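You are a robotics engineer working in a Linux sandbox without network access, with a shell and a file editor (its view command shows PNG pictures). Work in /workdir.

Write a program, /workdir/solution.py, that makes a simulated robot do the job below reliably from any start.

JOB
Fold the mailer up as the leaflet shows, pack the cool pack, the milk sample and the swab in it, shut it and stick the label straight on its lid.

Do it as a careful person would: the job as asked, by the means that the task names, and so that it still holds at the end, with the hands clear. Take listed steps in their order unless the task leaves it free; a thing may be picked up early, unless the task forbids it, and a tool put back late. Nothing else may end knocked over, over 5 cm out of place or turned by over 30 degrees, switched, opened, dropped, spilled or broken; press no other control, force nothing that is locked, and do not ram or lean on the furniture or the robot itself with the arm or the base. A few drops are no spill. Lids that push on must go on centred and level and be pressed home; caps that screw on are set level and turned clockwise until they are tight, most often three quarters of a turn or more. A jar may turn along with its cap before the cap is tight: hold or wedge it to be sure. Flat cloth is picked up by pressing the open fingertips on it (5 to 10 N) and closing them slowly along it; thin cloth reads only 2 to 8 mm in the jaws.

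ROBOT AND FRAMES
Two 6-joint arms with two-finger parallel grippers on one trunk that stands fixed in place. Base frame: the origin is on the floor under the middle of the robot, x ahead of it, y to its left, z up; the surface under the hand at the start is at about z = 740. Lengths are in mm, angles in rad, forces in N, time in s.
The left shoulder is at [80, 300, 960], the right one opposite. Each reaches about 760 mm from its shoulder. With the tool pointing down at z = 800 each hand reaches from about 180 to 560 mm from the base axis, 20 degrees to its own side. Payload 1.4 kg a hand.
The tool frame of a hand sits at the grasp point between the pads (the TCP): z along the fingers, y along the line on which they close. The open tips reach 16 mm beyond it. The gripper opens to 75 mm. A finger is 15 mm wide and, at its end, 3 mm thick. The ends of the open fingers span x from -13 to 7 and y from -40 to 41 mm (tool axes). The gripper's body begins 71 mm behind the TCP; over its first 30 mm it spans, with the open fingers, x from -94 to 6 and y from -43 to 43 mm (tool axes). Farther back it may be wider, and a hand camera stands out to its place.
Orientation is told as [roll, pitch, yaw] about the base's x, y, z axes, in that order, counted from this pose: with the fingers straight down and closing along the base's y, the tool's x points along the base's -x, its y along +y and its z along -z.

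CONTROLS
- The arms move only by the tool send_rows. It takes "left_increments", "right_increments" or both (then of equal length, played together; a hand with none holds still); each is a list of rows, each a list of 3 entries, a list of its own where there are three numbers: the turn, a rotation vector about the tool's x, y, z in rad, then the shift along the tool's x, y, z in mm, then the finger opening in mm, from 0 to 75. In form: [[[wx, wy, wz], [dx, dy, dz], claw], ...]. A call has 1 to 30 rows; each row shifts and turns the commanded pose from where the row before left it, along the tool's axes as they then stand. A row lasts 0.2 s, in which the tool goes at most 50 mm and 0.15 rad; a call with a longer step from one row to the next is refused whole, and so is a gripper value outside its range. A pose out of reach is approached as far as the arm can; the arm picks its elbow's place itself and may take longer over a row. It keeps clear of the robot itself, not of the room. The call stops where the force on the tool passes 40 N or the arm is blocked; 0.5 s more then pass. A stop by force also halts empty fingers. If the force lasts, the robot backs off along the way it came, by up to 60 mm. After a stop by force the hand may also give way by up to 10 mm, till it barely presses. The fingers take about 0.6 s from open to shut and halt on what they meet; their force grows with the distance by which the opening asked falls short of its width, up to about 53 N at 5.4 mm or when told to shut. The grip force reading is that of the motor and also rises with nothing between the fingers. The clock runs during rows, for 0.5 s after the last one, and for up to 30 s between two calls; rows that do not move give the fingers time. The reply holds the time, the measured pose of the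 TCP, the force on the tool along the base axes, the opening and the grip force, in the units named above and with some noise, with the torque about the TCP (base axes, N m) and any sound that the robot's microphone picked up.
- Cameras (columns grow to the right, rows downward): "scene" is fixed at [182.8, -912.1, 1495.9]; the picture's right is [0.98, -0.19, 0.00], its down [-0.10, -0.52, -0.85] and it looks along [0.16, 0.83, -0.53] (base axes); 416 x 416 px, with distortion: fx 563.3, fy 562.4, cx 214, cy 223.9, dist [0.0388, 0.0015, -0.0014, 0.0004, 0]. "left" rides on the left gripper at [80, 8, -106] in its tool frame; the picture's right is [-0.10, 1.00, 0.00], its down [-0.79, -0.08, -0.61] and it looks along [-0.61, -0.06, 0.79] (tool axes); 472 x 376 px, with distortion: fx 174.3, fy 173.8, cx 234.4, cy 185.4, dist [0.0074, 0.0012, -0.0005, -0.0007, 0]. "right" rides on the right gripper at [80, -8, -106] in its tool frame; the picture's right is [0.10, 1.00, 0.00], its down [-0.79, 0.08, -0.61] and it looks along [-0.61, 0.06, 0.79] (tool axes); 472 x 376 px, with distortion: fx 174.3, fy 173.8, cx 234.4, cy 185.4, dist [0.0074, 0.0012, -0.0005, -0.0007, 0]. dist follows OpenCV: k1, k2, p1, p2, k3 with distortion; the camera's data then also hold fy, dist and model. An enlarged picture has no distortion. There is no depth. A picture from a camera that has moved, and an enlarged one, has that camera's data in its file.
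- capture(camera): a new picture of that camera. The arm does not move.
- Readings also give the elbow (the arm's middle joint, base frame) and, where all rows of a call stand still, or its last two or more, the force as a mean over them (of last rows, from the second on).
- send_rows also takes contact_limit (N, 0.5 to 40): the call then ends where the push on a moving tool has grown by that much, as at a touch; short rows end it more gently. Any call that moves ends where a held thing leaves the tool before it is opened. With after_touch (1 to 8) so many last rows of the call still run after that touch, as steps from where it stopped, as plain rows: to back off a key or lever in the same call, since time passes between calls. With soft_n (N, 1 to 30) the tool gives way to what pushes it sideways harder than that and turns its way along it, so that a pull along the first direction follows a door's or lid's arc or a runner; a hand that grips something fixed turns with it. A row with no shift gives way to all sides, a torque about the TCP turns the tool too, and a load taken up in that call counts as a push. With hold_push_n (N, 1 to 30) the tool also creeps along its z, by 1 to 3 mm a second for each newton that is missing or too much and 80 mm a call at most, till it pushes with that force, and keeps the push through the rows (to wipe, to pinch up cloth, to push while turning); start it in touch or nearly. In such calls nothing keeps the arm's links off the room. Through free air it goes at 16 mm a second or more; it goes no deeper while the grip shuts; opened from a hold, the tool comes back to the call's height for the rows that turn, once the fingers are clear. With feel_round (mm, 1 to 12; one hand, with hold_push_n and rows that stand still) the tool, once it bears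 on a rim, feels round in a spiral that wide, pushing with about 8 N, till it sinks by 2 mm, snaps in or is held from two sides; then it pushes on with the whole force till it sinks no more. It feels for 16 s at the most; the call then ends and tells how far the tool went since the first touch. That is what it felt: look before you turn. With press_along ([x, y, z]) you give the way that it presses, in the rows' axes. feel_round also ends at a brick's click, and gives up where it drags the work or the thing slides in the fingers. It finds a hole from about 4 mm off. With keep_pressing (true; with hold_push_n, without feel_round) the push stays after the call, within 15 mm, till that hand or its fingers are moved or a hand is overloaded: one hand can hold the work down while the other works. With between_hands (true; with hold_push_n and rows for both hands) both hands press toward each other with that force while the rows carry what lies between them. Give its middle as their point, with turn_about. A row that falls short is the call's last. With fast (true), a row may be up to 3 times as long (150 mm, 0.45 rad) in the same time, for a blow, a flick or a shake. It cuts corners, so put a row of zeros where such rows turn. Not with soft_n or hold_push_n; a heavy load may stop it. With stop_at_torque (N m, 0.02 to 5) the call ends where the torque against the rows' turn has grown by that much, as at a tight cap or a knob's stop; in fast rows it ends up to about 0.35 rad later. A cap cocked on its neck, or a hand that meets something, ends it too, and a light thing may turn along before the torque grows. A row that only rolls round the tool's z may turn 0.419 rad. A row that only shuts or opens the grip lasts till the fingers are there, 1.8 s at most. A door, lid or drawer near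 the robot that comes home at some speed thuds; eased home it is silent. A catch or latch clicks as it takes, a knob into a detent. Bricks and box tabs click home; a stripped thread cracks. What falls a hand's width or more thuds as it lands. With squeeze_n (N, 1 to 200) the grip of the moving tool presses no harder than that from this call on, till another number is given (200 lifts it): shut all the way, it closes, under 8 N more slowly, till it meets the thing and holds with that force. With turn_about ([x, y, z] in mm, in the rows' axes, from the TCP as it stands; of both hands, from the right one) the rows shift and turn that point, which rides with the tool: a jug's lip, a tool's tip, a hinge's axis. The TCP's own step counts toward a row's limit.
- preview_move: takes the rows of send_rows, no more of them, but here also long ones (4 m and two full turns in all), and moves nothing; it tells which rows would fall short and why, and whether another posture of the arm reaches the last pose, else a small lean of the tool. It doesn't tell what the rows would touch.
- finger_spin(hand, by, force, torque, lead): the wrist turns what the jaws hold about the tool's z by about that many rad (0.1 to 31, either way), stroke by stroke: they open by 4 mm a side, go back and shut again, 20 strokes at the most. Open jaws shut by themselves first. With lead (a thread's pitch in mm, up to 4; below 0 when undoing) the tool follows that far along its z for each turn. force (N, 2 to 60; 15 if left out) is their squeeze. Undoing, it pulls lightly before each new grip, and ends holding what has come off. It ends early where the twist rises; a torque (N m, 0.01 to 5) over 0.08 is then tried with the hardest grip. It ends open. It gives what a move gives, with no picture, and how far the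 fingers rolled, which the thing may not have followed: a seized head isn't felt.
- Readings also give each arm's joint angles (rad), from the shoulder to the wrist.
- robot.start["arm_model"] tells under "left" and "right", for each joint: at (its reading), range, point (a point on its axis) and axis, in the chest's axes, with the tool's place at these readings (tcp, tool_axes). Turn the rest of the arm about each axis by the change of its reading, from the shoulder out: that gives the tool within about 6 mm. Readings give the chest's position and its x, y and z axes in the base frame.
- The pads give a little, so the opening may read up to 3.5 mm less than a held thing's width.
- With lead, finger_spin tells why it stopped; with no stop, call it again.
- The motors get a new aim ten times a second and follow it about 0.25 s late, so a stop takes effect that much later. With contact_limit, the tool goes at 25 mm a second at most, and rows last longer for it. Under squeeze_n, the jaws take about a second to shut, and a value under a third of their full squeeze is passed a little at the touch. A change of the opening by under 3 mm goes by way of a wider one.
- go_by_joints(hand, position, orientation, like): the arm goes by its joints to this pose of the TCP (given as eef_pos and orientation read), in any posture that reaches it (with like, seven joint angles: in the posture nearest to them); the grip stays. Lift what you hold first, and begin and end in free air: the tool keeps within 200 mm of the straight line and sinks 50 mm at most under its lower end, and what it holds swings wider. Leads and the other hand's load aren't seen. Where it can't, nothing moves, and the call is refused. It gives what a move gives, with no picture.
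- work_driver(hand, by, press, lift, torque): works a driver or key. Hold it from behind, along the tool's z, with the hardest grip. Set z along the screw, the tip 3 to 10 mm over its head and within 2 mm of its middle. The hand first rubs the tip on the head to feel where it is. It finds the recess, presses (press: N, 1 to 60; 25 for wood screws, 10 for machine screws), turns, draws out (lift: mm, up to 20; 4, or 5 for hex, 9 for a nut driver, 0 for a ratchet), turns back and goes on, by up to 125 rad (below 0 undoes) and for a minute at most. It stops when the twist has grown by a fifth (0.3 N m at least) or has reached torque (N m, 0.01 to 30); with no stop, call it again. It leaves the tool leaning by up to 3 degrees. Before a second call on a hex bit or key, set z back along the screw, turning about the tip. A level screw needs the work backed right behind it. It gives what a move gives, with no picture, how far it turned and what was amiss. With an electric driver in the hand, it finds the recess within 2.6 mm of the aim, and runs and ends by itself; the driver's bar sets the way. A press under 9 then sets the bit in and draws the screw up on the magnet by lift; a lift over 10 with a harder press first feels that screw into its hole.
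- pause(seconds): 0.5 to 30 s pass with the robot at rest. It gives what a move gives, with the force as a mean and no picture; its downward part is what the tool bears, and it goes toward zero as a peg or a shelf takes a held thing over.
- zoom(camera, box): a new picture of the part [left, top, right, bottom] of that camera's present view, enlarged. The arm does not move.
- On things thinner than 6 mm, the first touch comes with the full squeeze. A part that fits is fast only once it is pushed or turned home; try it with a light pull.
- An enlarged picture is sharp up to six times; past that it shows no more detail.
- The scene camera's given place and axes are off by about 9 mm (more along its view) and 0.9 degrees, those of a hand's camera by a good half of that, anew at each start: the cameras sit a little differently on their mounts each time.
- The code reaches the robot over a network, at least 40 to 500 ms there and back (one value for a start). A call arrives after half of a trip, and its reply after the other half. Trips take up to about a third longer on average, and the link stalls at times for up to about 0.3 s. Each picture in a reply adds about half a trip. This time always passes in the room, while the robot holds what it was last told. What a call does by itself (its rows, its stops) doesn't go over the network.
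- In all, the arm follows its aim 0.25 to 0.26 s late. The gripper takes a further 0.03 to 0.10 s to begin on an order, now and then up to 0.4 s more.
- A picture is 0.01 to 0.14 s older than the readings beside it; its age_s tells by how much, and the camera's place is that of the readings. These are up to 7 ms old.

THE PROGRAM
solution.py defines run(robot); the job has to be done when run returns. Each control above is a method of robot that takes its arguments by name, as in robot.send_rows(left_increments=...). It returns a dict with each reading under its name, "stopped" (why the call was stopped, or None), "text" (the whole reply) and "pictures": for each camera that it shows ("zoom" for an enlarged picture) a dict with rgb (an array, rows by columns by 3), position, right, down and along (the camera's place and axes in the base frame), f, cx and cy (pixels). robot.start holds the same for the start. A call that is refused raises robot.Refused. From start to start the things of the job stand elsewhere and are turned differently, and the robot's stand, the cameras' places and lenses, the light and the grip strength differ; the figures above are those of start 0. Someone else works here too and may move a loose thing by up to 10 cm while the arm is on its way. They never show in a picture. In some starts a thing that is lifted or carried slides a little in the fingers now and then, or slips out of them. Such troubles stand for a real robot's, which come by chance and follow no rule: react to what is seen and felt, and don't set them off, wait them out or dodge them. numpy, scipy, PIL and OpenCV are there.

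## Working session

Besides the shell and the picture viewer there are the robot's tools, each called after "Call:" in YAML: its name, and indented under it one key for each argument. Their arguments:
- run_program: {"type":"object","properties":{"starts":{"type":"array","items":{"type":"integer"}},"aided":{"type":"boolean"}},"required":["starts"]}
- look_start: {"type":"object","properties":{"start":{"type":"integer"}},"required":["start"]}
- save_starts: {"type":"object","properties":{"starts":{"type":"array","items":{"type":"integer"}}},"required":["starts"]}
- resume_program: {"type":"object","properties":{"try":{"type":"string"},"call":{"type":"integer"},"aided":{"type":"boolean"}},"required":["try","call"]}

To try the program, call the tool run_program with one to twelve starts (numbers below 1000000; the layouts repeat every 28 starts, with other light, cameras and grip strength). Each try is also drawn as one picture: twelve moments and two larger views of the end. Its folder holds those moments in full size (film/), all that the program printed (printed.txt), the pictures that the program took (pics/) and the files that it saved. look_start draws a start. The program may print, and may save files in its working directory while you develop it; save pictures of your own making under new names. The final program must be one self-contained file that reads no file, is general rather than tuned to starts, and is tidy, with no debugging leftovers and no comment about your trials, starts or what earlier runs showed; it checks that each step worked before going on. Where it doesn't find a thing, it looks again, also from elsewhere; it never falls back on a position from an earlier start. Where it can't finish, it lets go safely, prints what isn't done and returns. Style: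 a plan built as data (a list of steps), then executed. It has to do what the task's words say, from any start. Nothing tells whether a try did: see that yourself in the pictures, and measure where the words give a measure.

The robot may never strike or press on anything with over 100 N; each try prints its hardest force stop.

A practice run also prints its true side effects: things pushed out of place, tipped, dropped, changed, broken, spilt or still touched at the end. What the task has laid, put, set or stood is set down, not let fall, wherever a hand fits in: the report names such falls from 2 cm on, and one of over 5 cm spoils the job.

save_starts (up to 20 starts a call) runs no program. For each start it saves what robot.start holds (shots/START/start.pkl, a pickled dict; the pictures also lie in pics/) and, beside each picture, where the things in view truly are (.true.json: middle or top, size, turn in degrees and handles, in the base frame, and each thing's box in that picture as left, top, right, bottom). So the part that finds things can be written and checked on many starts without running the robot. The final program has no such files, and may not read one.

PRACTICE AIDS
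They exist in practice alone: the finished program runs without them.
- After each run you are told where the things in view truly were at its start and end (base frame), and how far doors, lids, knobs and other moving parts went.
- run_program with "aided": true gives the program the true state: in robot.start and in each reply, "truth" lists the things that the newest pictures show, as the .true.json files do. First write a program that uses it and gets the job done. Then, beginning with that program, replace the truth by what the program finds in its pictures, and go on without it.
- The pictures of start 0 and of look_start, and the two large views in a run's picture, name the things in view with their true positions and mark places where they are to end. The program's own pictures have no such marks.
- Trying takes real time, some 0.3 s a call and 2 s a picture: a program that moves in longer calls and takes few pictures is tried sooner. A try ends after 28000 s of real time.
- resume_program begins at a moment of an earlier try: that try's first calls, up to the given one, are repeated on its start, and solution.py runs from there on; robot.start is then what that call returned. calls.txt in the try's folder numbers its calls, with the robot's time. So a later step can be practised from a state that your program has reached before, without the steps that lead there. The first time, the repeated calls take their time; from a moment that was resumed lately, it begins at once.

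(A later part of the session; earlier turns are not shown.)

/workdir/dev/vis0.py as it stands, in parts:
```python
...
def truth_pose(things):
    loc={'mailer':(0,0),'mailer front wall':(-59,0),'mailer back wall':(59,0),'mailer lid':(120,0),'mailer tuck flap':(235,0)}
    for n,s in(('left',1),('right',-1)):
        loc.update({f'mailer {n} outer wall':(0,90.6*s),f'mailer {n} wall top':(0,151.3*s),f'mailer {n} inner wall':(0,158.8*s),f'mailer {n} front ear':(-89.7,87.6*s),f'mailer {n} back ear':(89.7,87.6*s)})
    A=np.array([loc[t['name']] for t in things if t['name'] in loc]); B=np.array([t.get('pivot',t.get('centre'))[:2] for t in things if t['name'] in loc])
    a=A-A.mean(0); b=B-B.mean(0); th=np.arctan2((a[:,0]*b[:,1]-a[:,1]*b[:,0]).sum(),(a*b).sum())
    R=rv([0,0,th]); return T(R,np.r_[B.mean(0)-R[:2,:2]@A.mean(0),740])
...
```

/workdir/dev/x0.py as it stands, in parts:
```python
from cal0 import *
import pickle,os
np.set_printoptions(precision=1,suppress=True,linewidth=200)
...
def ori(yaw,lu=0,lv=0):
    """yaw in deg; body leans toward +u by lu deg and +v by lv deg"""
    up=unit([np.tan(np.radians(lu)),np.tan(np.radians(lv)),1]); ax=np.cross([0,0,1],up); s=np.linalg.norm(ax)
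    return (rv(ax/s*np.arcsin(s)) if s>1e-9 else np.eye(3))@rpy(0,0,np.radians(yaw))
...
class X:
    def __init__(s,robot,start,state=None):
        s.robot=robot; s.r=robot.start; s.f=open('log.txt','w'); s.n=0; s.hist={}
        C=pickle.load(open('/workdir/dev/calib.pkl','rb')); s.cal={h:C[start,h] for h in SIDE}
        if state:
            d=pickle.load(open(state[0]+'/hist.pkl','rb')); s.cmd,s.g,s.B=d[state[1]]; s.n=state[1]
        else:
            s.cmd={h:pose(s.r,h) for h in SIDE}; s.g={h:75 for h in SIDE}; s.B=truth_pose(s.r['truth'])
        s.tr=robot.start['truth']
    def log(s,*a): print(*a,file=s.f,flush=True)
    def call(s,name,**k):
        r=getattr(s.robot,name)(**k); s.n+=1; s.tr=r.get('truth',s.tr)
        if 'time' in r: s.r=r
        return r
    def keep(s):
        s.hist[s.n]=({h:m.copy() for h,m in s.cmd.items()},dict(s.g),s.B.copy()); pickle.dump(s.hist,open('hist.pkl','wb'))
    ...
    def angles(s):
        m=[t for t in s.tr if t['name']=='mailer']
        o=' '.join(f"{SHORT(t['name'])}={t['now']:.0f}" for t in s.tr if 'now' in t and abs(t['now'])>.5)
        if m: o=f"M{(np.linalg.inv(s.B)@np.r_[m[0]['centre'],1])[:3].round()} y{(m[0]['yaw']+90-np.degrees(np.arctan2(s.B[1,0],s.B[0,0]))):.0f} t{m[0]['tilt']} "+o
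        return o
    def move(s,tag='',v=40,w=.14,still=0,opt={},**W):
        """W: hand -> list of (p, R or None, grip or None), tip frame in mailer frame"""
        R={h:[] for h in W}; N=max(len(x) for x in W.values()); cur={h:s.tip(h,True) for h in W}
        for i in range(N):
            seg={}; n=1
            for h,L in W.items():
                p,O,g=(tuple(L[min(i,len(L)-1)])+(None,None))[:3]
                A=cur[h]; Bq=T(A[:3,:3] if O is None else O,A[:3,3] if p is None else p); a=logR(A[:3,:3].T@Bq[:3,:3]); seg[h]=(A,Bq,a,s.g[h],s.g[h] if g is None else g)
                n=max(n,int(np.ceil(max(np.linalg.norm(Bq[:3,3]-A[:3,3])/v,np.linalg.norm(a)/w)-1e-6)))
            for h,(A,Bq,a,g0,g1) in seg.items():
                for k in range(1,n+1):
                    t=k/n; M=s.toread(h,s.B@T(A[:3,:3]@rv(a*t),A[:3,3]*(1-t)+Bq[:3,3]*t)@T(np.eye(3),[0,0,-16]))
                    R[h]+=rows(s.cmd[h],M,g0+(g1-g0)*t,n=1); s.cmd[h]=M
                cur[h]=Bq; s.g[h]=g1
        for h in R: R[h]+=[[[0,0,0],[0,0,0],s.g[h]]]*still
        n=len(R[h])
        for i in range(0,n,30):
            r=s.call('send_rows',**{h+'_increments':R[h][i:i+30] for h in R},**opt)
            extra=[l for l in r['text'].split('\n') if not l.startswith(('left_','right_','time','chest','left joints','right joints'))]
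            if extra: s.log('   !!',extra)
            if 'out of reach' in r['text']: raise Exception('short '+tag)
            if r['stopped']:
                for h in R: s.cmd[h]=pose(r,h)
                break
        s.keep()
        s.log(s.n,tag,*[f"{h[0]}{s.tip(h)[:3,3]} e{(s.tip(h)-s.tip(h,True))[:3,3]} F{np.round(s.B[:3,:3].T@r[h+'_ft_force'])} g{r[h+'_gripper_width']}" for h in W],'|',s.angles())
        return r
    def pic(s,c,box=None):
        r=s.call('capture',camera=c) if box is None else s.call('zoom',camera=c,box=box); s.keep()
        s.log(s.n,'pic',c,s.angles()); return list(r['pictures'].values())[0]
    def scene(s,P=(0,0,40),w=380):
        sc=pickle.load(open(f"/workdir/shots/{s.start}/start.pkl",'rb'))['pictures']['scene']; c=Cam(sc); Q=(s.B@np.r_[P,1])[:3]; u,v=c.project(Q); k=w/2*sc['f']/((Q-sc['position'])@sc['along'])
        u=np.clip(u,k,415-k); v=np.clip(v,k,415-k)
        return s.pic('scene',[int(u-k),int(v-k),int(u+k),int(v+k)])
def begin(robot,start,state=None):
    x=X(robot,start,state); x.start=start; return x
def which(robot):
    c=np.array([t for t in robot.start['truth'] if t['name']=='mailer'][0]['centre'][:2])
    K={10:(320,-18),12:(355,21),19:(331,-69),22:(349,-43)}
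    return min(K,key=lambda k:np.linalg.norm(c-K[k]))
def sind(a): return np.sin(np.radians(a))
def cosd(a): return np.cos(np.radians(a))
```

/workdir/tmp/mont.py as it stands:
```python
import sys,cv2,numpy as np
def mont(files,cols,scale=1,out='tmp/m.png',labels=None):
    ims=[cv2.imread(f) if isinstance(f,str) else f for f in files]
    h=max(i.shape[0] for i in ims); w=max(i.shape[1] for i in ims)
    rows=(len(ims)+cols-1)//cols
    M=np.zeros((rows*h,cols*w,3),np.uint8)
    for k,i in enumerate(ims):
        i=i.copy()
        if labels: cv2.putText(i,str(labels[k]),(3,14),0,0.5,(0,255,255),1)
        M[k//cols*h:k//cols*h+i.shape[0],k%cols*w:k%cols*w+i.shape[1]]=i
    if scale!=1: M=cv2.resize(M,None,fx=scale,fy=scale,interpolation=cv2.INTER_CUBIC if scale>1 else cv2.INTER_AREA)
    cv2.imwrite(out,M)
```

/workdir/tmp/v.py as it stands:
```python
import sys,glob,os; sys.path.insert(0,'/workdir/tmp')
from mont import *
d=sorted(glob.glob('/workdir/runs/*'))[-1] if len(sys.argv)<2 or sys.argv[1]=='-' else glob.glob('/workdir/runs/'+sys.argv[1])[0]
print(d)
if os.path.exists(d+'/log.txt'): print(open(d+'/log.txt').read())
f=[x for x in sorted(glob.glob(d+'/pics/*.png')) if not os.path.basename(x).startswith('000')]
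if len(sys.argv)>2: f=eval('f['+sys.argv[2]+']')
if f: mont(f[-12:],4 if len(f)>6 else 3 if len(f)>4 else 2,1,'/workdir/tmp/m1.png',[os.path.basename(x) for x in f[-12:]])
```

Call:
run_program:
  starts: [22,10,12]
  aided: true

```text
start 22: the program ran to its end; ended at 68 s after 22 calls; force stops 0; side effects: ms box is still touched; picture: runs/012_start22/film.png
truly, at the start (base frame, mm): mailer middle [349.0, -43.0, 741.0], turned -87.0 degrees; cool pack middle [464.0, 271.0, 750.0], turned -148.0 degrees; mailer inside top [353.0, -42.0, 743.0], turned -87.0 degrees; milk sample middle [408.0, 379.0, 757.0], turned -151.0 degrees; swab middle [607.0, 174.0, 748.0], turned -168.0 degrees; label middle [401.0, -408.0, 815.0], turned -126.0 degrees; mailer left inner wall middle [339.0, 146.0, 741.0], turned to 0.0 degrees (shut 90.0, open 0.0); mailer front wall middle [260.0, -47.0, 741.0], turned to -0.0 degrees (shut 90.0, open 0.0); mailer left wall top middle [341.0, 113.0, 741.0], turned to 0.0 degrees (shut 90.0, open 0.0); mailer right front ear middle [267.0, -161.0, 741.0], turned to -0.0 degrees (shut 90.0, open 0.0); mailer left outer wall middle [343.0, 79.0, 741.0], turned to -0.0 degrees (shut 90.0, open 0.0); mailer left front ear middle [255.0, 66.0, 741.0], turned to -0.0 degrees (shut 90.0, open 0.0); mailer left back ear middle [431.0, 76.0, 741.0], turned to 0.0 degrees (shut 90.0, open 0.0); mailer right outer wall middle [355.0, -164.0, 741.0], turned to -0.0 degrees (shut 90.0, open 0.0); mailer right wall top middle [357.0, -198.0, 741.0], turned to 0.0 degrees (shut 90.0, open 0.0); mailer back wall middle [439.0, -38.0, 741.0], turned to -0.0 degrees (shut 90.0, open 0.0)
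truly, at the end (base frame, mm): mailer middle [352.0, -47.0, 741.0], turned -84.0 degrees; cool pack middle [464.0, 271.0, 750.0], turned -148.0 degrees; mailer inside top [356.0, -47.0, 743.0], turned -84.0 degrees; milk sample middle [408.0, 379.0, 757.0], turned -151.0 degrees; swab middle [607.0, 174.0, 748.0], turned -168.0 degrees; label middle [401.0, -408.0, 815.0], turned -126.0 degrees; mailer left outer wall middle [341.0, 74.0, 742.0], turned to 0.3 degrees (shut 90.0, open 0.0); mailer left back ear middle [429.0, 75.0, 742.0], turned to 0.3 degrees (shut 90.0, open 0.0); mailer front wall middle [264.0, -56.0, 742.0], turned to 0.0 degrees (shut 90.0, open 0.0); mailer back wall middle [442.0, -38.0, 741.0], turned to 0.0 degrees (shut 90.0, open 0.0); mailer right front ear middle [276.0, -169.0, 742.0], turned to 0.4 degrees (shut 90.0, open 0.0); mailer left wall top middle [337.0, 108.0, 742.0], turned to -0.0 degrees (shut 90.0, open 0.0); mailer left inner wall middle [334.0, 141.0, 742.0], turned to -0.0 degrees (shut 90.0, open 0.0); mailer right outer wall middle [364.0, -168.0, 742.0], turned to -0.0 degrees (shut 90.0, open 0.0); mailer left front ear middle [254.0, 57.0, 742.0], turned to 0.1 degrees (shut 90.0, open 0.0); mailer left lid wing middle [520.0, 72.0, 742.0], turned to 0.2 degrees (shut 90.0, open 0.0)
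truly, parts that move: mailer left inner wall turns from 90 (shut) to 0 (open) degrees: 0 at the start, 0 to 0 on the way, -0 at the end; mailer front wall turns from 90 (shut) to 0 (open) degrees: -0 at the start, -3.8 to 1.7 on the way, 0 at the end; mailer left wall top turns from 90 (shut) to 0 (open) degrees: 0 at the start, 0 to 0 on the way, -0 at the end; mailer right front ear turns from 90 (shut) to 0 (open) degrees: -0 at the start, -0 to 0.4 on the way, 0.4 at the end; mailer left outer wall turns from 90 (shut) to 0 (open) degrees: -0 at the start, -0 to 0.3 on the way, 0.3 at the end; mailer left front ear turns from 90 (shut) to 0 (open) degrees: -0 at the start, -0 to 0.1 on the way, 0.1 at the end; mailer left back ear turns from 90 (shut) to 0 (open) degrees: 0 at the start, 0 to 0.3 on the way, 0.3 at the end; mailer right outer wall turns from 90 (shut) to 0 (open) degrees: -0 at the start, -0 to -0 on the way, -0 at the end

start 10: the program ran to its end; ended at 43 s after 23 calls; force stops 0; side effects: ms box is still touched; ms pack is still touched; picture: runs/012_start10/film.png
truly, at the start (base frame, mm): mailer middle [320.0, -18.0, 741.0], turned -105.0 degrees; cool pack middle [420.0, 240.0, 750.0], turned 73.0 degrees; mailer inside top [324.0, -19.0, 743.0], turned -105.0 degrees; milk sample middle [519.0, 135.0, 757.0], turned -55.0 degrees; swab middle [599.0, 239.0, 748.0], turned -113.0 degrees; label middle [535.0, -385.0, 815.0], turned -75.0 degrees; mailer right outer wall middle [289.0, -135.0, 741.0], turned to -0.0 degrees (shut 90.0, open 0.0); mailer right wall top middle [280.0, -168.0, 741.0], turned to 0.0 degrees (shut 90.0, open 0.0); mailer right back ear middle [376.0, -150.0, 741.0], turned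 to 0.0 degrees (shut 90.0, open 0.0); mailer right inner wall middle [271.0, -200.0, 741.0], turned to 0.0 degrees (shut 90.0, open 0.0); mailer right front ear middle [206.0, -105.0, 741.0], turned to -0.0 degrees (shut 90.0, open 0.0); mailer back wall middle [407.0, -41.0, 741.0], turned to -0.0 degrees (shut 90.0, open 0.0); mailer front wall middle [234.0, 5.0, 741.0], turned to 0.0 degrees (shut 90.0, open 0.0); mailer right lid wing middle [466.0, -163.0, 741.0], turned to 0.0 degrees (shut 90.0, open 0.0); mailer left front ear middle [264.0, 115.0, 741.0], turned to -0.0 degrees (shut 90.0, open 0.0); mailer lid middle [492.0, -64.0, 741.0], turned to -0.0 degrees (shut 90.0, open 0.0)
truly, at the end (base frame, mm): mailer middle [322.0, -8.0, 741.0], turned -105.0 degrees; cool pack middle [414.0, 258.0, 750.0], turned 77.0 degrees; mailer inside top [326.0, -9.0, 743.0], turned -105.0 degrees; milk sample middle [519.0, 135.0, 757.0], turned -55.0 degrees; swab middle [599.0, 239.0, 748.0], turned -113.0 degrees; label middle [535.0, -385.0, 815.0], turned -75.0 degrees; mailer left inner wall middle [371.0, 174.0, 742.0], turned to 0.7 degrees (shut 90.0, open 0.0); mailer left wall top middle [362.0, 142.0, 742.0], turned to 0.6 degrees (shut 90.0, open 0.0); mailer right outer wall middle [290.0, -125.0, 742.0], turned to 0.0 degrees (shut 90.0, open 0.0); mailer left outer wall middle [354.0, 109.0, 741.0], turned to -0.0 degrees (shut 90.0, open 0.0); mailer back wall middle [409.0, -31.0, 741.0], turned to 0.0 degrees (shut 90.0, open 0.0); mailer front wall middle [236.0, 15.0, 742.0], turned to 0.1 degrees (shut 90.0, open 0.0); mailer right wall top middle [282.0, -158.0, 742.0], turned to -0.0 degrees (shut 90.0, open 0.0); mailer right back ear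 middle [378.0, -141.0, 742.0], turned to 0.0 degrees (shut 90.0, open 0.0); mailer right front ear middle [207.0, -95.0, 742.0], turned to 0.0 degrees (shut 90.0, open 0.0); mailer left front ear middle [266.0, 125.0, 742.0], turned to -0.0 degrees (shut 90.0, open 0.0)
truly, parts that move: mailer right outer wall turns from 90 (shut) to 0 (open) degrees: -0 at the start, -0 to -0 on the way, 0 at the end; mailer right wall top turns from 90 (shut) to 0 (open) degrees: 0 at the start, 0 to 0 on the way, -0 at the end; mailer right back ear turns from 90 (shut) to 0 (open) degrees: 0 at the start, 0 to 0 on the way, 0 at the end; mailer right inner wall turns from 90 (shut) to 0 (open) degrees: 0 at the start, 0 to 0 on the way, -0 at the end; mailer right front ear turns from 90 (shut) to 0 (open) degrees: -0 at the start, -0 to -0 on the way, 0 at the end; mailer back wall turns from 90 (shut) to 0 (open) degrees: -0 at the start, -0 to -0 on the way, 0 at the end; mailer front wall turns from 90 (shut) to 0 (open) degrees: 0 at the start, 0 to 0.1 on the way, 0.1 at the end; mailer right lid wing turns from 90 (shut) to 0 (open) degrees: 0 at the start, 0 to 0 on the way, 0 at the end

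start 12: the program ran to its end; ended at 44 s after 23 calls; force stops 3, the hardest at 51 N; side effects: ms box is still touched; picture: runs/012_start12/film.png
truly, at the start (base frame, mm): mailer middle [355.0, 21.0, 741.0], turned -73.0 degrees; cool pack middle [363.0, 416.0, 750.0], turned -104.0 degrees; mailer inside top [359.0, 22.0, 743.0], turned -73.0 degrees; milk sample middle [533.0, 256.0, 757.0], turned 48.0 degrees; swab middle [436.0, 261.0, 748.0], turned 73.0 degrees; label middle [440.0, -296.0, 815.0], turned -96.0 degrees; black lead middle [338.0, -480.0, 743.0]; mailer left inner wall middle [299.0, 201.0, 741.0], turned to 0.0 degrees (shut 90.0, open 0.0); mailer left wall top middle [309.0, 170.0, 741.0], turned to 0.0 degrees (shut 90.0, open 0.0); mailer left outer wall middle [319.0, 137.0, 741.0], turned to -0.0 degrees (shut 90.0, open 0.0); mailer left back ear middle [405.0, 156.0, 741.0], turned to 0.0 degrees (shut 90.0, open 0.0); black plug middle [457.0, -446.0, 746.0], turned -90.0 degrees; mailer left front ear middle [237.0, 104.0, 741.0], turned to -0.0 degrees (shut 90.0, open 0.0); label feeder middle [478.0, -300.0, 777.0], turned -96.0 degrees; red lead middle [338.0, -590.0, 743.0]; black plug middle [457.0, -514.0, 746.0], turned -90.0 degrees
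truly, at the end (base frame, mm): mailer middle [353.0, 24.0, 741.0], turned -73.0 degrees; cool pack middle [363.0, 416.0, 750.0], turned -104.0 degrees; mailer inside top [357.0, 25.0, 743.0], turned -73.0 degrees; milk sample middle [533.0, 256.0, 757.0], turned 48.0 degrees; swab middle [436.0, 261.0, 748.0], turned 73.0 degrees; label middle [440.0, -296.0, 815.0], turned -96.0 degrees; mailer left inner wall middle [298.0, 205.0, 742.0], turned to -0.0 degrees (shut 90.0, open 0.0); mailer right outer wall middle [388.0, -92.0, 742.0], turned to 0.0 degrees (shut 90.0, open 0.0); mailer left wall top middle [308.0, 173.0, 742.0], turned to -0.0 degrees (shut 90.0, open 0.0); mailer front wall middle [268.0, -2.0, 742.0], turned to 0.1 degrees (shut 90.0, open 0.0); mailer back wall middle [439.0, 50.0, 741.0], turned to -0.0 degrees (shut 90.0, open 0.0); mailer right wall top middle [398.0, -125.0, 742.0], turned to -0.0 degrees (shut 90.0, open 0.0); mailer right front ear middle [302.0, -110.0, 742.0], turned to 0.0 degrees (shut 90.0, open 0.0); mailer right back ear middle [470.0, -59.0, 742.0], turned to 0.0 degrees (shut 90.0, open 0.0); mailer left outer wall middle [318.0, 140.0, 742.0], turned to 0.1 degrees (shut 90.0, open 0.0); mailer right inner wall middle [408.0, -156.0, 742.0], turned to -0.0 degrees (shut 90.0, open 0.0)
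truly, parts that move: mailer left inner wall turns from 90 (shut) to 0 (open) degrees: 0 at the start, 0 to 0 on the way, -0 at the end; mailer left wall top turns from 90 (shut) to 0 (open) degrees: 0 at the start, 0 to 0 on the way, -0 at the end; mailer left outer wall turns from 90 (shut) to 0 (open) degrees: -0 at the start, -0 to 0.2 on the way, 0.1 at the end; mailer left back ear turns from 90 (shut) to 0 (open) degrees: 0 at the start, 0 to 0 on the way, 0 at the end; mailer left front ear turns from 90 (shut) to 0 (open) degrees: -0 at the start, -0 to -0 on the way, -0 at the end; mailer right outer wall turns from 90 (shut) to 0 (open) degrees: -0 at the start, -0 to -0 on the way, 0 at the end; mailer front wall turns from 90 (shut) to 0 (open) degrees: 0 at the start, 0 to 0.1 on the way, 0.1 at the end; mailer back wall turns from 90 (shut) to 0 (open) degrees: -0 at the start, -0 to -0 on the way, -0 at the end
```

```bash
cd /workdir; cat runs/012_start22/log.txt runs/012_start10/log.txt runs/012_start12/log.txt | cut -c1-250
```

```text
1 pre l[33.4 61.7 60.7] e[-1.6  1.7  0.7] F[-6.  3.  2.] g0.0 r[-134.6  -49.4   60.6] e[0.4 0.6 0.6] F[1. 1. 1.] g0.0 | M[-0. -0.  1.] y-0 t0 
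2 hold l[33.9 59.3  2.7] e[-1.1 -1.7  8.7] F[1. 3. 9.] g0.0 | M[-0. -0.  1.] y-0 t0 
3 down r[-136.1  -50.3   -8. ] e[-1.1 -0.3  0. ] F[ 1. -1.  2.] g0.0 | M[-0. -0.  1.] y-0 t0 
4 in r[-122.   -55.5   -8. ] e[-10.   -5.5   0. ] F[-4. -1.  5.] g0.0 | M[ 3. -2.  1.] y2 t0 
5 up r[-119.7  -53.8   -0.4] e[-7.7 -3.8 -0.4] F[-0.  0. -2.] g0.0 | M[ 3. -2.  1.] y2 t0 fw=2
6 up r[-114.3  -50.8    3.8] e[-5.  -0.8 -0.9] F[ 0.  0. -1.] g0.0 | M[ 4. -4.  1.] y3 t0 fw=1
7 arc30 r[-108.2  -49.3   21. ] e[-2.9  0.7 -0.5] F[-1.  1. -1.] g0.0 | M[ 4. -4.  1.] y3 t0 fw=1
8 back r[-111.3  -50.     0. ] e[-2.3  0.   4. ] F[-1. -0. 18.] g0.0 | M[ 4. -4.  3.] y3 t1 fw=-4 bw=1
M[ 4. -4.  3.] y3 t1 fw=-4 bw=1
10 arc60 r[-91.1 -49.4  40.6] e[-1.9  0.6 -0.7] F[-2. -1.  0.] g0.0 | M[ 4. -4.  1.] y3 t0 
11 back r[-110.5  -50.5   -0. ] e[-1.5 -0.5  4. ] F[-1.  1. 18.] g0.0 | M[ 4. -4.  3.] y3 t1 fw=-4 bw=1
M[ 4. -4.  3.] y3 t1 fw=-4 bw=1
13 arc90 r[-65.9 -50.5  49.3] e[-0.9 -0.5 -0.7] F[-2. -2.  1.] g0.0 | M[ 4. -4.  1.] y3 t0 
14 back r[-108.4  -49.9   12.8] e[-0.4  0.1 -0.5] F[ 0. -1.  2.] g0.0 | M[ 4. -5.  1.] y3 t0 
M[ 4. -5.  1.] y3 t0 
16 arc110 r[-48.5 -50.2  48.2] e[-1.  -0.2 -0.1] F[-2. -2.  1.] g0.0 | M[ 4. -5.  1.] y3 t0 
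17 back r[-102.7  -49.7   28.3] e[-1.5  0.3 -0.8] F[ 1. -0.  0.] g0.0 | M[ 3. -4.  1.] y3 t0 
M[ 3. -4.  1.] y3 t0 
19 arc130 r[-32.4 -51.1  40.1] e[-0.9 -1.1 -0.8] F[-2. -1.  0.] g0.0 | M[ 3. -4.  1.] y3 t0 
20 back r[-90.5 -49.9  39.8] e[-1.3  0.1 -1.5] F[ 2.  1. -1.] g0.0 | M[ 3. -4.  1.] y3 t0 
M[ 3. -4.  1.] y3 t0 
22 pic scene M[ 3. -4.  1.] y3 t0 
1 pre r[  1.2 -38.9  59.1] e[ 1.2  1.1 -0.9] F[1. 1. 2.] g0.0 l[ -1.9 261.3  81.3] e[-1.9  1.3  1.3] F[-5. -1.  1.] g50.0 | M[ 0. -0.  1.] y-0 t0 
2 hold r[ -0.5 -31.2   0.3] e[-0.5  9.8 10.3] F[-0. -7. 18.] g0.0 | M[-0.  9.  1.] y-0 t0 
3 down l[ -5.8 207.6  19.1] e[-5.8  1.7 14.6] F[-1.  5. 32.] g49.7 | M[-0.  9.  1.] y-0 t0 
4 in l[ -6.5 205.2  17.3] e[-6.5 13.8 12.8] F[ 3.  8. 34.] g50.1 | M[-0.  9.  1.] y-0 t0 
5 up l[ -5.2 205.1  19.7] e[-5.2 13.7 10.2] F[ 2.  6. 29.] g50.1 | M[-0.  9.  1.] y-0 t0 
6 up l[ -2.8 204.6  22.2] e[-2.8 13.3  7.8] F[ 2.  6. 24.] g50.1 | M[-0.  9.  1.] y-0 t0 
7 up l[ -1.4 194.   27.1] e[-1.4  2.7  0.6] F[-0.  1.  2.] g50.0 | M[-0.  9.  1.] y-0 t0 
8 pic left M[-0.  9.  1.] y-0 t0 
9 out l[ -0.9 215.9  27.1] e[-0.9  0.1  0.6] F[-2. -0.  1.] g50.0 | M[-1. 10.  1.] y-0 t0 
10 down l[ -6.7 208.2  18.9] e[-6.7  2.3 14.4] F[ 1.  3. 33.] g49.7 | M[-1. 10.  1.] y-0 t0 
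11 in l[ -6.9 205.7  16.8] e[-6.9 18.4 12.3] F[ 4.  8. 36.] g50.1 | M[-1. 10.  1.] y-0 t0 
12 up l[ -5.9 205.9  19.1] e[-5.9 18.5  9.6] F[ 0.  9. 29.] g50.3 | M[-1. 10.  1.] y-0 t0 
13 up l[ -3.5 205.7  21.7] e[-3.5 18.4  7.2] F[ 3.  7. 24.] g50.4 | M[-1. 10.  1.] y-0 t0 
14 up l[ -1.9 190.4  26.8] e[-1.9  3.   0.3] F[2. 1. 1.] g49.9 | M[-1. 10.  1.] y-0 t0 
15 pic left M[-1. 10.  1.] y-0 t0 
16 out l[ -0.3 217.3  26.4] e[-0.3  1.5 -0.1] F[-5. -1.  1.] g49.9 | M[-1. 10.  1.] y-0 t0 
17 down l[ -1.  206.9   6.1] e[-1.   1.1  1.6] F[-2.  0.  6.] g49.9 | M[-1. 10.  1.] y-0 t0 
18 in l[ -1.2 201.2   4.7] e[-1.2 17.8  0.2] F[4. 6. 6.] g50.3 | M[-1. 10.  1.] y-0 t0 
19 up l[ -1.1 201.1   5.3] e[-1.1 17.8 -4.2] F[ 3.  7. -2.] g50.7 | M[-1. 10.  1.] y-0 t0 
20 up l[ -1.2 201.3  10. ] e[-1.2 17.9 -4.5] F[ 0.  6. -2.] g50.6 | M[-1. 10.  1.] y-0 t0 low=2
21 up l[ -1.1 200.   23.4] e[-1.1 16.7 -3. ] F[ 5.  6. -2.] g50.5 | M[-1. 10.  1.] y-0 t0 liw=4 lwt=4 low=4
22 pic left M[-1. 10.  1.] y-0 t0 liw=4 lwt=4 low=5
23 out l[  0.3 217.3  26.2] e[ 0.3  1.4 -0.3] F[ 1.  0. -0.] g49.9 | M[-1. 10.  1.] y-0 t0 liw=1 lwt=1
1 pre r[ -0.  -40.7  59.9] e[-0.  -0.7 -0.1] F[-1.  0.  1.] g0.0 l[ -0.5 260.1  80.3] e[-0.5  0.1  0.3] F[1. 1. 0.] g49.6 | M[ 0. -0.  1.] y-0 t0 
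2 hold r[ -0.5 -38.    2.7] e[-0.5  3.  12.7] F[ 2. -6. 17.] g0.0 | M[-1.  1.  1.] y-0 t0 
3 down l[ -0.1 209.1  15.2] e[-0.1 -0.4  2.8] F[-1.  3. 11.] g49.6 | M[-1.  1.  1.] y-0 t0 
4 in l[ -1.5 206.2  12.6] e[-1.5 11.2  0.2] F[ 3. 21. 31.] g49.6 | M[-0.  2.  1.] y-0 t0 
5 up l[ -0.2 206.1  13.9] e[-0.2 11.1 -3.4] F[ 4. 14. 12.] g50.0 | M[-0.  2.  1.] y-0 t0 
6 up l[  0.3 197.1  21.8] e[ 0.3  2.1 -0.6] F[ 2.  1. -2.] g50.1 | M[-0.  2.  1.] y-0 t0 
7 up l[  1.  196.4  33.4] e[ 1.   1.4 -1. ] F[ 3.  2. -3.] g50.1 | M[-0.  2.  1.] y-0 t0 
8 pic left M[-0.  2.  1.] y-0 t0 
9 out l[ -0.  219.5  34.8] e[-0.  -0.   0.5] F[-1.  1.  2.] g50.1 | M[-0.  2.  1.] y-0 t0 
   !! ['stops so far: 1, the hardest at 40 N', 'stopped in row 5 (left hand): the force on the tool passed its limit at 40 N (the readings are from after the stop); the commanded pose is now the measured one']
10 down l[  0.3 209.6  15.6] e[0. 0. 0.] F[-1.  1.  1.] g50.1 | M[-1.  3.  1.] y-0 t0 
   !! ['stops so far: 1, the hardest at 40 N']
11 in l[ -2.3 205.7  11.2] e[-2.3 14.7 -1.1] F[ 3. 23. 34.] g50.2 | M[-1.  3.  1.] y-0 t0 
   !! ['stops so far: 1, the hardest at 40 N']
12 up l[ -0.4 204.9  13.2] e[-0.4 13.9 -4.2] F[ 5. 19. 23.] g50.1 | M[-1.  3.  1.] y-0 t0 
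   !! ['stops so far: 1, the hardest at 40 N']
13 up l[ -1.4 193.5  21.3] e[-1.4  2.5 -1. ] F[ 0.  1. -1.] g50.0 | M[-1.  3.  1.] y-0 t0 
   !! ['stops so far: 1, the hardest at 40 N']
14 up l[  0.1 192.   33.1] e[ 0.1  1.  -1.2] F[ 1. -0. -2.] g50.0 | M[-1.  3.  1.] y-0 t0 
15 pic left M[-1.  3.  1.] y-0 t0 
   !! ['stops so far: 1, the hardest at 40 N']
16 out l[ -0.4 219.3  34.4] e[-0.4 -0.3  0. ] F[-1.  1. -0.] g50.0 | M[-1.  3.  1.] y-0 t0 
   !! ['stops so far: 1, the hardest at 40 N']
17 down l[ -0.4 209.4  14.7] e[-0.4 -0.2  2.3] F[-1.  4. 12.] g49.6 | M[-1.  3.  1.] y-0 t0 
   !! ['stops so far: 2, the hardest at 51 N', 'stopped in row 8 (left hand): the force on the tool passed its limit at 51 N (the readings are from after the stop); the commanded pose is now the measured one']
18 in l[ -0.5 208.2  13. ] e[0. 0. 0.] F[ 0.  4. 14.] g49.6 | M[-1.  3.  1.] y-0 t0 
   !! ['stops so far: 3, the hardest at 51 N', 'stopped in row 11 (left hand): the force on the tool passed its limit at 42 N (the readings are from after the stop); the commanded pose is now the measured one']
19 up l[ -0.4 207.8  12.9] e[0. 0. 0.] F[0. 4. 7.] g49.7 | M[-1.  3.  1.] y-0 t0 
   !! ['stops so far: 3, the hardest at 51 N']
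20 up l[ -1.8 186.1  23.3] e[-1.8 -0.9  1. ] F[ 0. -1. -4.] g49.8 | M[-1.  3.  1.] y-0 t0 
   !! ['stops so far: 3, the hardest at 51 N']
21 up l[ -1.  185.6  34.8] e[-1.  -1.5  0.4] F[ 4.  0. -3.] g49.8 | M[-1.  3.  1.] y-0 t0 
22 pic left M[-1.  3.  1.] y-0 t0 
   !! ['stops so far: 3, the hardest at 51 N']
23 out l[ -1.7 218.5  34.9] e[-1.7 -1.   0.6] F[ 0. -1. -0.] g49.8 | M[-1.  3.  1.] y-0 t0 
```

View /workdir/runs/012_start22/film.png

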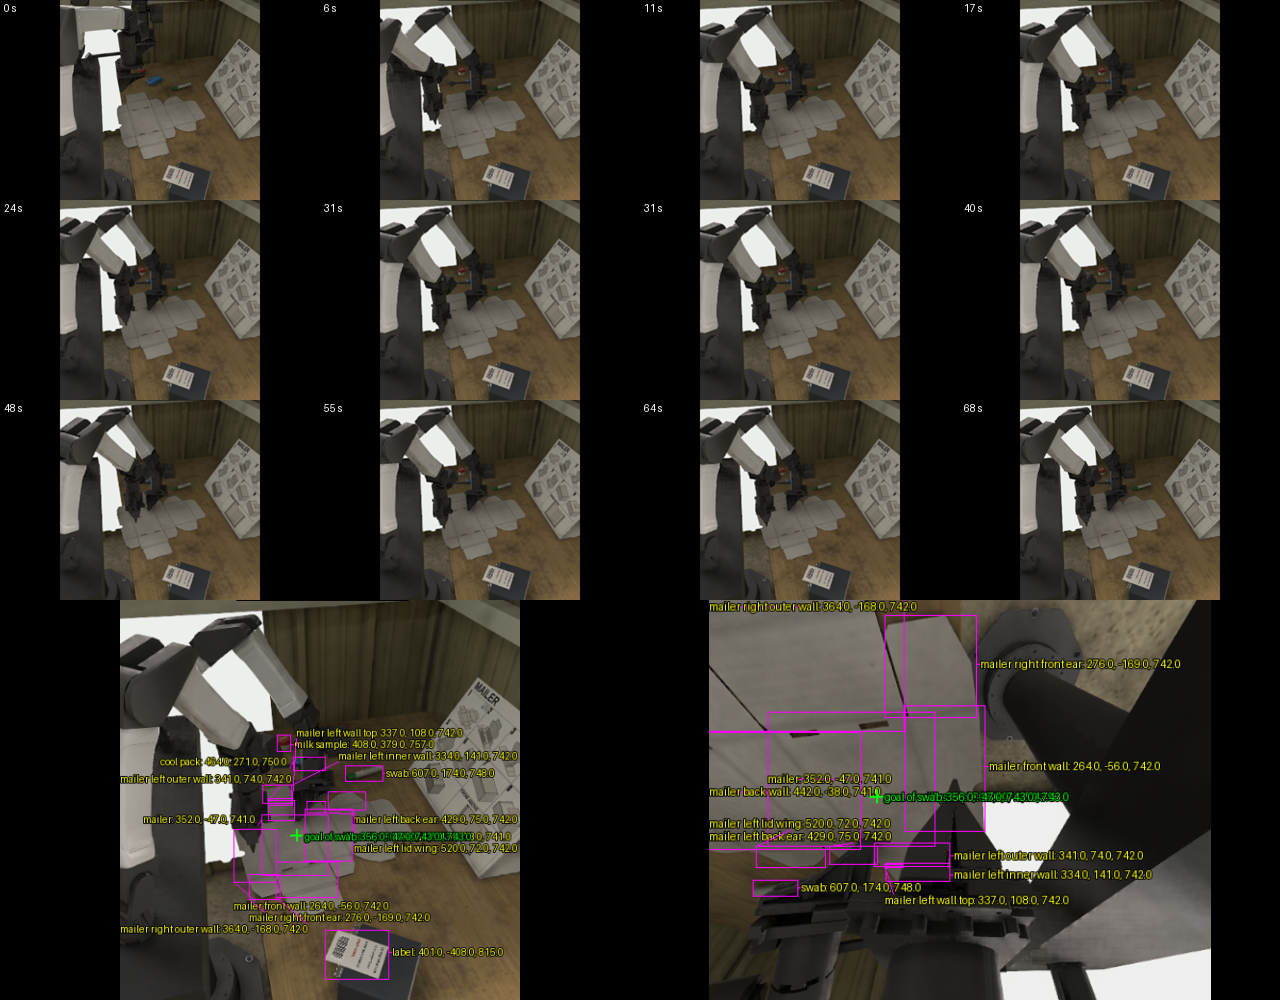

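```bash
cd /workdir; python - <<'EOF'
import re
s=open('dev/x0.py').read()
s=s.replace("'chest','left joints'","'chest','stops so far','left joints'")
s=s.replace("""        s.keep()
        s.log(s.n,tag""","""        s.keep(); s.rec.append((tag,{h:m.copy() for h,m in s.cmd.items()},{k:v for k,v in r.items() if k not in('pictures','text')})); pickle.dump(s.rec,open('rec.pkl','wb'))
        s.log(s.n,tag""")
s=s.replace("s.hist={}","s.hist={}; s.rec=[]")
s=s.replace("""f"M{(np.linalg.inv(s.B)@np.r_[m[0]['centre'],1])[:3].round()} y""","""f"M{(np.linalg.inv(s.B)@np.r_[m[0]['centre'],1])[:3].round().astype(int)} y""")
s=s.replace("F{np.round(s.B[:3,:3].T@r[h+'_ft_force'])}","F{np.round(s.B[:3,:3].T@r[h+'_ft_force']).astype(int)}")
s=s.replace("def log(s,*a): print(*a,file=s.f,flush=True)","def log(s,*a): print(re.sub(r'\\[ ','[',re.sub(' +',' ',' '.join(map(str,a)))),file=s.f,flush=True)").replace("import pickle,os","import pickle,os,re")
s+='''
def rebase(x):
    x.B=truth_pose(x.tr)
'''
open('dev/x0.py','w').write(s)
EOF
cat > solution.py <<'EOF'
import sys; sys.path.insert(0,'/workdir/dev')
from x0 import *
def ear(x,u):
    OR=ori(30,0,-20); g=75
    O=ori(0,0,12); off=-O[:,1]*g/2
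    x.move('pre',right=[([u,0,60],OR,0)],left=[(off+[u,150,60],O,g)])
    x.move('hold',v=8,right=[([u,0,10],),([u,0,0],),([u,-4,-9],)])
    x.move('down',v=8,left=[(off+[u,150,10],O),(off+[u,150,-1],O)])
    x.move('in',v=4,left=[(off+[u,132,-1],O)])
    def P(a,r=43,z=0): return (off+[u,87.6+r*cosd(a),z+r*sind(a)],)
    x.move('up',v=3,left=[P(10)])
    x.move('up',v=4,left=[P(20),P(30)])
    x.move('up',v=4,left=[P(45)])
    x.pic('left')
    for top in [60,90,110,130]:
        x.move(f'arc{top}',v=8,left=[P(a) for a in range(max(40,top-50),top+1,10)],still=2)
        x.move('back',v=8,left=[P(a) for a in range(top,top-51,-10)],still=2)
    x.call('pause',seconds=10); x.log(x.angles())
    x.pic('left')
def strip(x):
    OR=ori(30,0,-20); g=75
    O=ori(0,0,12); off=-O[:,1]*g/2
    x.move('pre',right=[([0,0,60],OR,0)],left=[(off+[0,226,60],O,g)])
    x.move('hold',v=8,right=[([0,0,10],),([0,0,0],),([0,-4,-9],)])
    x.move('down',v=8,left=[(off+[0,226,10],O),(off+[0,226,-1],O)])
    x.move('in',v=4,left=[(off+[0,208,-1],O)])
    for v,z in [(208,10),(206,25),(198,40),(185,52),(170,58),(150,58),(130,55),(110,55),(130,55),(160,55),(200,55)]:
        x.move('up',v=5,left=[(off+[0,v,z],O)])
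        if v in(185,110): x.pic('right')
    x.scene()
def run(robot):
    s=which(robot); x=begin(robot,s)
    if s==22: ear(x,85)
    if s==12: strip(x)
EOF
python -c "import mujoco" ; python -c "import numba"; which gcc cc g++
```

```text
Traceback (most recent call last):
  File "<string>", line 1, in <module>
    import numba
ModuleNotFoundError: No module named 'numba'
which: no gcc in (/usr/local/sbin:/usr/local/bin:/usr/sbin:/usr/bin:/sbin:/bin)
which: no cc in (/usr/local/sbin:/usr/local/bin:/usr/sbin:/usr/bin:/sbin:/bin)
which: no g++ in (/usr/local/sbin:/usr/local/bin:/usr/sbin:/usr/bin:/sbin:/bin)
```

Call:
run_program:
  starts: [22,12]
  aided: true

```text
start 22: the program crashed; ended at 20 s after 11 calls; force stops 0; side effects: ms box back is still touched; picture: runs/013_start22/film.png
truly, at the start (base frame, mm): mailer middle [349.0, -43.0, 741.0], turned -87.0 degrees; cool pack middle [464.0, 271.0, 750.0], turned -148.0 degrees; mailer inside top [353.0, -42.0, 743.0], turned -87.0 degrees; milk sample middle [408.0, 379.0, 757.0], turned -151.0 degrees; swab middle [607.0, 174.0, 748.0], turned -168.0 degrees; label middle [401.0, -408.0, 815.0], turned -126.0 degrees; mailer left inner wall middle [339.0, 146.0, 741.0], turned to 0.0 degrees (shut 90.0, open 0.0); mailer front wall middle [260.0, -47.0, 741.0], turned to -0.0 degrees (shut 90.0, open 0.0); mailer left wall top middle [341.0, 113.0, 741.0], turned to 0.0 degrees (shut 90.0, open 0.0); mailer right front ear middle [267.0, -161.0, 741.0], turned to -0.0 degrees (shut 90.0, open 0.0); mailer left outer wall middle [343.0, 79.0, 741.0], turned to -0.0 degrees (shut 90.0, open 0.0); mailer left front ear middle [255.0, 66.0, 741.0], turned to -0.0 degrees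 (shut 90.0, open 0.0); mailer left back ear middle [431.0, 76.0, 741.0], turned to 0.0 degrees (shut 90.0, open 0.0); mailer right outer wall middle [355.0, -164.0, 741.0], turned to -0.0 degrees (shut 90.0, open 0.0); mailer right wall top middle [357.0, -198.0, 741.0], turned to 0.0 degrees (shut 90.0, open 0.0); mailer back wall middle [439.0, -38.0, 741.0], turned to -0.0 degrees (shut 90.0, open 0.0)
truly, at the end (base frame, mm): mailer middle [349.0, -43.0, 742.0], turned -87.0 degrees; cool pack middle [464.0, 271.0, 750.0], turned -148.0 degrees; mailer inside top [353.0, -42.0, 743.0], turned -87.0 degrees; milk sample middle [408.0, 379.0, 757.0], turned -151.0 degrees; swab middle [607.0, 174.0, 748.0], turned -168.0 degrees; label middle [401.0, -408.0, 815.0], turned -126.0 degrees; mailer back wall middle [439.0, -38.0, 741.0], turned to 0.0 degrees (shut 90.0, open 0.0); mailer left back ear middle [431.0, 75.0, 745.0], turned to 7.3 degrees (shut 90.0, open 0.0); mailer lid middle [526.0, -33.0, 741.0], turned to 0.0 degrees (shut 90.0, open 0.0); mailer left outer wall middle [343.0, 79.0, 742.0], turned to 0.0 degrees (shut 90.0, open 0.0); mailer right back ear middle [443.0, -151.0, 742.0], turned to 0.0 degrees (shut 90.0, open 0.0); mailer left lid wing middle [522.0, 69.0, 742.0], turned to 0.0 degrees (shut 90.0, open 0.0); mailer left wall top middle [341.0, 113.0, 742.0], turned to -0.0 degrees (shut 90.0, open 0.0); mailer right lid wing middle [533.0, -135.0, 742.0], turned to 0.0 degrees (shut 90.0, open 0.0); mailer left inner wall middle [339.0, 146.0, 742.0], turned to -0.0 degrees (shut 90.0, open 0.0); mailer right outer wall middle [355.0, -164.0, 742.0], turned to 0.0 degrees (shut 90.0, open 0.0)
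truly, parts that move: mailer left inner wall turns from 90 (shut) to 0 (open) degrees: 0 at the start, 0 to 0 on the way, -0 at the end; mailer front wall turns from 90 (shut) to 0 (open) degrees: -0 at the start, -0 to -0 on the way, -0 at the end; mailer left wall top turns from 90 (shut) to 0 (open) degrees: 0 at the start, 0 to 0 on the way, -0 at the end; mailer right front ear turns from 90 (shut) to 0 (open) degrees: -0 at the start, -0 to -0 on the way, -0 at the end; mailer left outer wall turns from 90 (shut) to 0 (open) degrees: -0 at the start, -0 to -0 on the way, 0 at the end; mailer left front ear turns from 90 (shut) to 0 (open) degrees: -0 at the start, -0 to -0 on the way, -0 at the end; mailer left back ear turns from 90 (shut) to 0 (open) degrees: 0 at the start, 0 to 20.2 on the way, 7.3 at the end; mailer right outer wall turns from 90 (shut) to 0 (open) degrees: -0 at the start, -0 to -0 on the way, 0 at the end
Traceback (most recent call last):
  File "solution.py", line 33, in run
    if s==22: ear(x,85)
              ~~~^^^^^^
  File "solution.py", line 16, in ear
    x.move(f'arc{top}',v=8,left=[P(a) for a in range(max(40,top-50),top+1,10)],still=2)
    ~~~~~~^^^^^^^^^^^^^^^^^^^^^^^^^^^^^^^^^^^^^^^^^^^^^^^^^^^^^^^^^^^^^^^^^^^^^^^^^^^^^
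  File "/workdir/dev/x0.py", line 60, in move
    if 'out of reach' in r['text']: raise Exception('short '+tag)
                                    ^^^^^^^^^^^^^^^^^^^^^^^^^^^^^
Exception: short arc90

start 12: the program ran to its end; ended at 30 s after 18 calls; force stops 0; side effects: ms box is still touched; picture: runs/013_start12/film.png
truly, at the start (base frame, mm): mailer middle [355.0, 21.0, 741.0], turned -73.0 degrees; cool pack middle [363.0, 416.0, 750.0], turned -104.0 degrees; mailer inside top [359.0, 22.0, 743.0], turned -73.0 degrees; milk sample middle [533.0, 256.0, 757.0], turned 48.0 degrees; swab middle [436.0, 261.0, 748.0], turned 73.0 degrees; label middle [440.0, -296.0, 815.0], turned -96.0 degrees; black lead middle [338.0, -480.0, 743.0]; mailer left inner wall middle [299.0, 201.0, 741.0], turned to 0.0 degrees (shut 90.0, open 0.0); mailer left wall top middle [309.0, 170.0, 741.0], turned to 0.0 degrees (shut 90.0, open 0.0); mailer left outer wall middle [319.0, 137.0, 741.0], turned to -0.0 degrees (shut 90.0, open 0.0); mailer left back ear middle [405.0, 156.0, 741.0], turned to 0.0 degrees (shut 90.0, open 0.0); black plug middle [457.0, -446.0, 746.0], turned -90.0 degrees; mailer left front ear middle [237.0, 104.0, 741.0], turned to -0.0 degrees (shut 90.0, open 0.0); label feeder middle [478.0, -300.0, 777.0], turned -96.0 degrees; red lead middle [338.0, -590.0, 743.0]; black plug middle [457.0, -514.0, 746.0], turned -90.0 degrees
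truly, at the end (base frame, mm): mailer middle [355.0, 21.0, 741.0], turned -73.0 degrees; cool pack middle [363.0, 416.0, 750.0], turned -104.0 degrees; mailer inside top [358.0, 22.0, 743.0], turned -73.0 degrees; milk sample middle [533.0, 256.0, 757.0], turned 48.0 degrees; swab middle [436.0, 261.0, 748.0], turned 73.0 degrees; label middle [440.0, -296.0, 815.0], turned -96.0 degrees; mailer left wall top middle [309.0, 170.0, 742.0], turned to 0.8 degrees (shut 90.0, open 0.0); mailer left inner wall middle [299.0, 201.0, 743.0], turned to 0.9 degrees (shut 90.0, open 0.0); mailer left outer wall middle [319.0, 137.0, 741.0], turned to 0.0 degrees (shut 90.0, open 0.0); mailer back wall middle [440.0, 48.0, 741.0], turned to 0.0 degrees (shut 90.0, open 0.0); mailer front wall middle [269.0, -5.0, 741.0], turned to 0.0 degrees (shut 90.0, open 0.0); mailer right outer wall middle [390.0, -95.0, 741.0], turned to 0.0 degrees (shut 90.0, open 0.0); mailer left back ear middle [405.0, 156.0, 741.0], turned to 0.0 degrees (shut 90.0, open 0.0); mailer left front ear middle [237.0, 104.0, 742.0], turned to 0.0 degrees (shut 90.0, open 0.0); mailer right back ear middle [472.0, -61.0, 741.0], turned to 0.0 degrees (shut 90.0, open 0.0); mailer right front ear middle [304.0, -113.0, 742.0], turned to 0.0 degrees (shut 90.0, open 0.0)
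truly, parts that move: mailer left inner wall turns from 90 (shut) to 0 (open) degrees: 0 at the start, 0 to 1 on the way, 0.9 at the end; mailer left wall top turns from 90 (shut) to 0 (open) degrees: 0 at the start, 0 to 1 on the way, 0.8 at the end; mailer left outer wall turns from 90 (shut) to 0 (open) degrees: -0 at the start, -0 to 2.4 on the way, 0 at the end; mailer left back ear turns from 90 (shut) to 0 (open) degrees: 0 at the start, 0 to 0 on the way, 0 at the end; mailer left front ear turns from 90 (shut) to 0 (open) degrees: -0 at the start, -0 to -0 on the way, 0 at the end; mailer back wall turns from 90 (shut) to 0 (open) degrees: -0 at the start, -0 to -0 on the way, 0 at the end; mailer front wall turns from 90 (shut) to 0 (open) degrees: 0 at the start, 0 to 0 on the way, 0 at the end; mailer right outer wall turns from 90 (shut) to 0 (open) degrees: -0 at the start, -0 to -0 on the way, 0 at the end
```

```bash
cd /workdir; cat runs/013_start22/log.txt runs/013_start12/log.txt | cut -c1-250; python tmp/v.py 013_start12 >/dev/null
```

```text
1 pre r[83.4 1.1 60.2] e[-1.6 1.1 0.2] F[-8 -4 0] g0.0 l[84.8 113.5 68.3] e[-0.2 0.2 0.5] F[-7 4 1] g75.0 | M[0 0 1] y-0 t0 
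2 hold r[83.2 0.9 2.3] e[-1.8 4.9 11.3] F[-1 -3 17] g0.0 | M[0 0 2] y-0 t0 
3 down l[85.7 113.5 8.4] e[0.7 0.2 1.6] F[6 -3 1] g75.0 | M[0 0 2] y-0 t0 
4 in l[83.9 103.1 7.4] e[-1.1 7.8 0.6] F[-6 5 0] g75.0 | M[0 0 2] y-0 t0 
5 up l[83.9 102.3 12. ] e[-1.1 9.1 -3.3] F[1 3 -1] g75.0 | M[0 0 2] y-0 t0 lbe=5
6 up l[83.9 99.1 26.2] e[-1.1 11. -3.1] F[0 3 -1] g75.0 | M[0 0 2] y-0 t0 lbe=20
7 up l[83. 88.1 37. ] e[-2. 6.7 -1.2] F[-8 5 1] g75.1 | M[0 0 2] y-0 t0 lbe=8
8 pic left M[0 0 2] y-0 t0 lbe=8
9 arc60 l[82.5 84.4 43.5] e[-2.5 12. -1.5] F[-5 7 -1] g74.3 | M[0 0 2] y-0 t0 lbe=8
10 back l[85.4 93.6 16.8] e[0.4 0.3 1.5] F[0 0 1] g75.0 | M[0 0 2] y-0 t0 lbe=7
 !! ['left hand out of reach, approached as far as the arm can: row 8 (row 8: the arm would meet the other arm; short by 4.0 mm and 0.0 rad)']
1 pre r[0.2 -0.6 60.2] e[0.2 -0.6 0.2] F[-6 -1 1] g0.1 l[-0.4 188.7 68.9] e[-0.4 -0.6 1.1] F[2 -1 0] g75.0 | M[0 0 1] y-0 t0 
2 hold r[-0.3 0.3 2.2] e[-0.3 4.3 11.2] F[2 -1 17] g0.1 | M[0 0 1] y-0 t0 
3 down l[0.8 190. 7.5] e[0.8 0.7 0.7] F[0 0 4] g75.0 | M[0 0 1] y-0 t0 
4 in l[-1. 184.1 5.6] e[-1. 12.8 -1.2] F[-1 6 5] g75.0 | M[0 0 1] y-0 t0 
5 up l[-1.2 179.4 14.9] e[-1.2 8.1 -2.9] F[1 2 -2] g75.0 | M[0 0 1] y-0 t0 liw=1 lwt=1 low=2
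6 up l[0.8 171.2 31.7] e[0.8 1.9 -1.1] F[-2 1 0] g75.0 | M[0 0 1] y-0 t0 liw=1 lwt=1
7 up l[1. 162.9 46.4] e[1. 1.6 -1.4] F[0 0 -2] g75.0 | M[0 0 1] y-0 t0 lwt=1 liw=1
8 up l[0.5 149.1 59.2] e[0.5 0.8 -0.6] F[-2 1 -1] g75.0 | M[0 0 1] y-0 t0 lwt=1 liw=1
9 pic right M[0 0 1] y-0 t0 lwt=1 liw=1
10 up l[1. 133.3 66.1] e[1. -0. 0.3] F[-1 1 0] g75.0 | M[0 0 1] y-0 t0 lwt=1 liw=1
11 up l[-0.4 112.9 66.5] e[-0.4 -0.4 0.7] F[-1 2 0] g75.0 | M[0 0 1] y-0 t0 lwt=1 liw=1
12 up l[-0.4 93.2 63.6] e[-0.4 -0.1 0.8] F[-2 3 2] g75.0 | M[0 0 1] y-0 t0 lwt=1 liw=1
13 up l[0.3 75.8 64.3] e[0.3 2.5 1.5] F[1 4 3] g74.5 | M[0 0 1] y-0 t0 lwt=1 liw=1
14 pic right M[0 0 1] y-0 t0 lwt=1 liw=1
15 up l[0.3 93.5 62.1] e[0.3 0.2 -0.7] F[2 -3 0] g74.7 | M[0 0 1] y-0 t0 lwt=1 liw=1
16 up l[0.9 123.1 62.6] e[0.9 -0.3 -0.2] F[2 -3 -2] g74.7 | M[0 0 1] y-0 t0 lwt=1 liw=1
17 up l[1.3 162.3 62.9] e[1.3 -1. 0.1] F[2 -3 0] g74.7 | M[0 0 1] y-0 t0 lwt=1 liw=1
18 pic scene M[0 0 1] y-0 t0 lwt=1 liw=1
```

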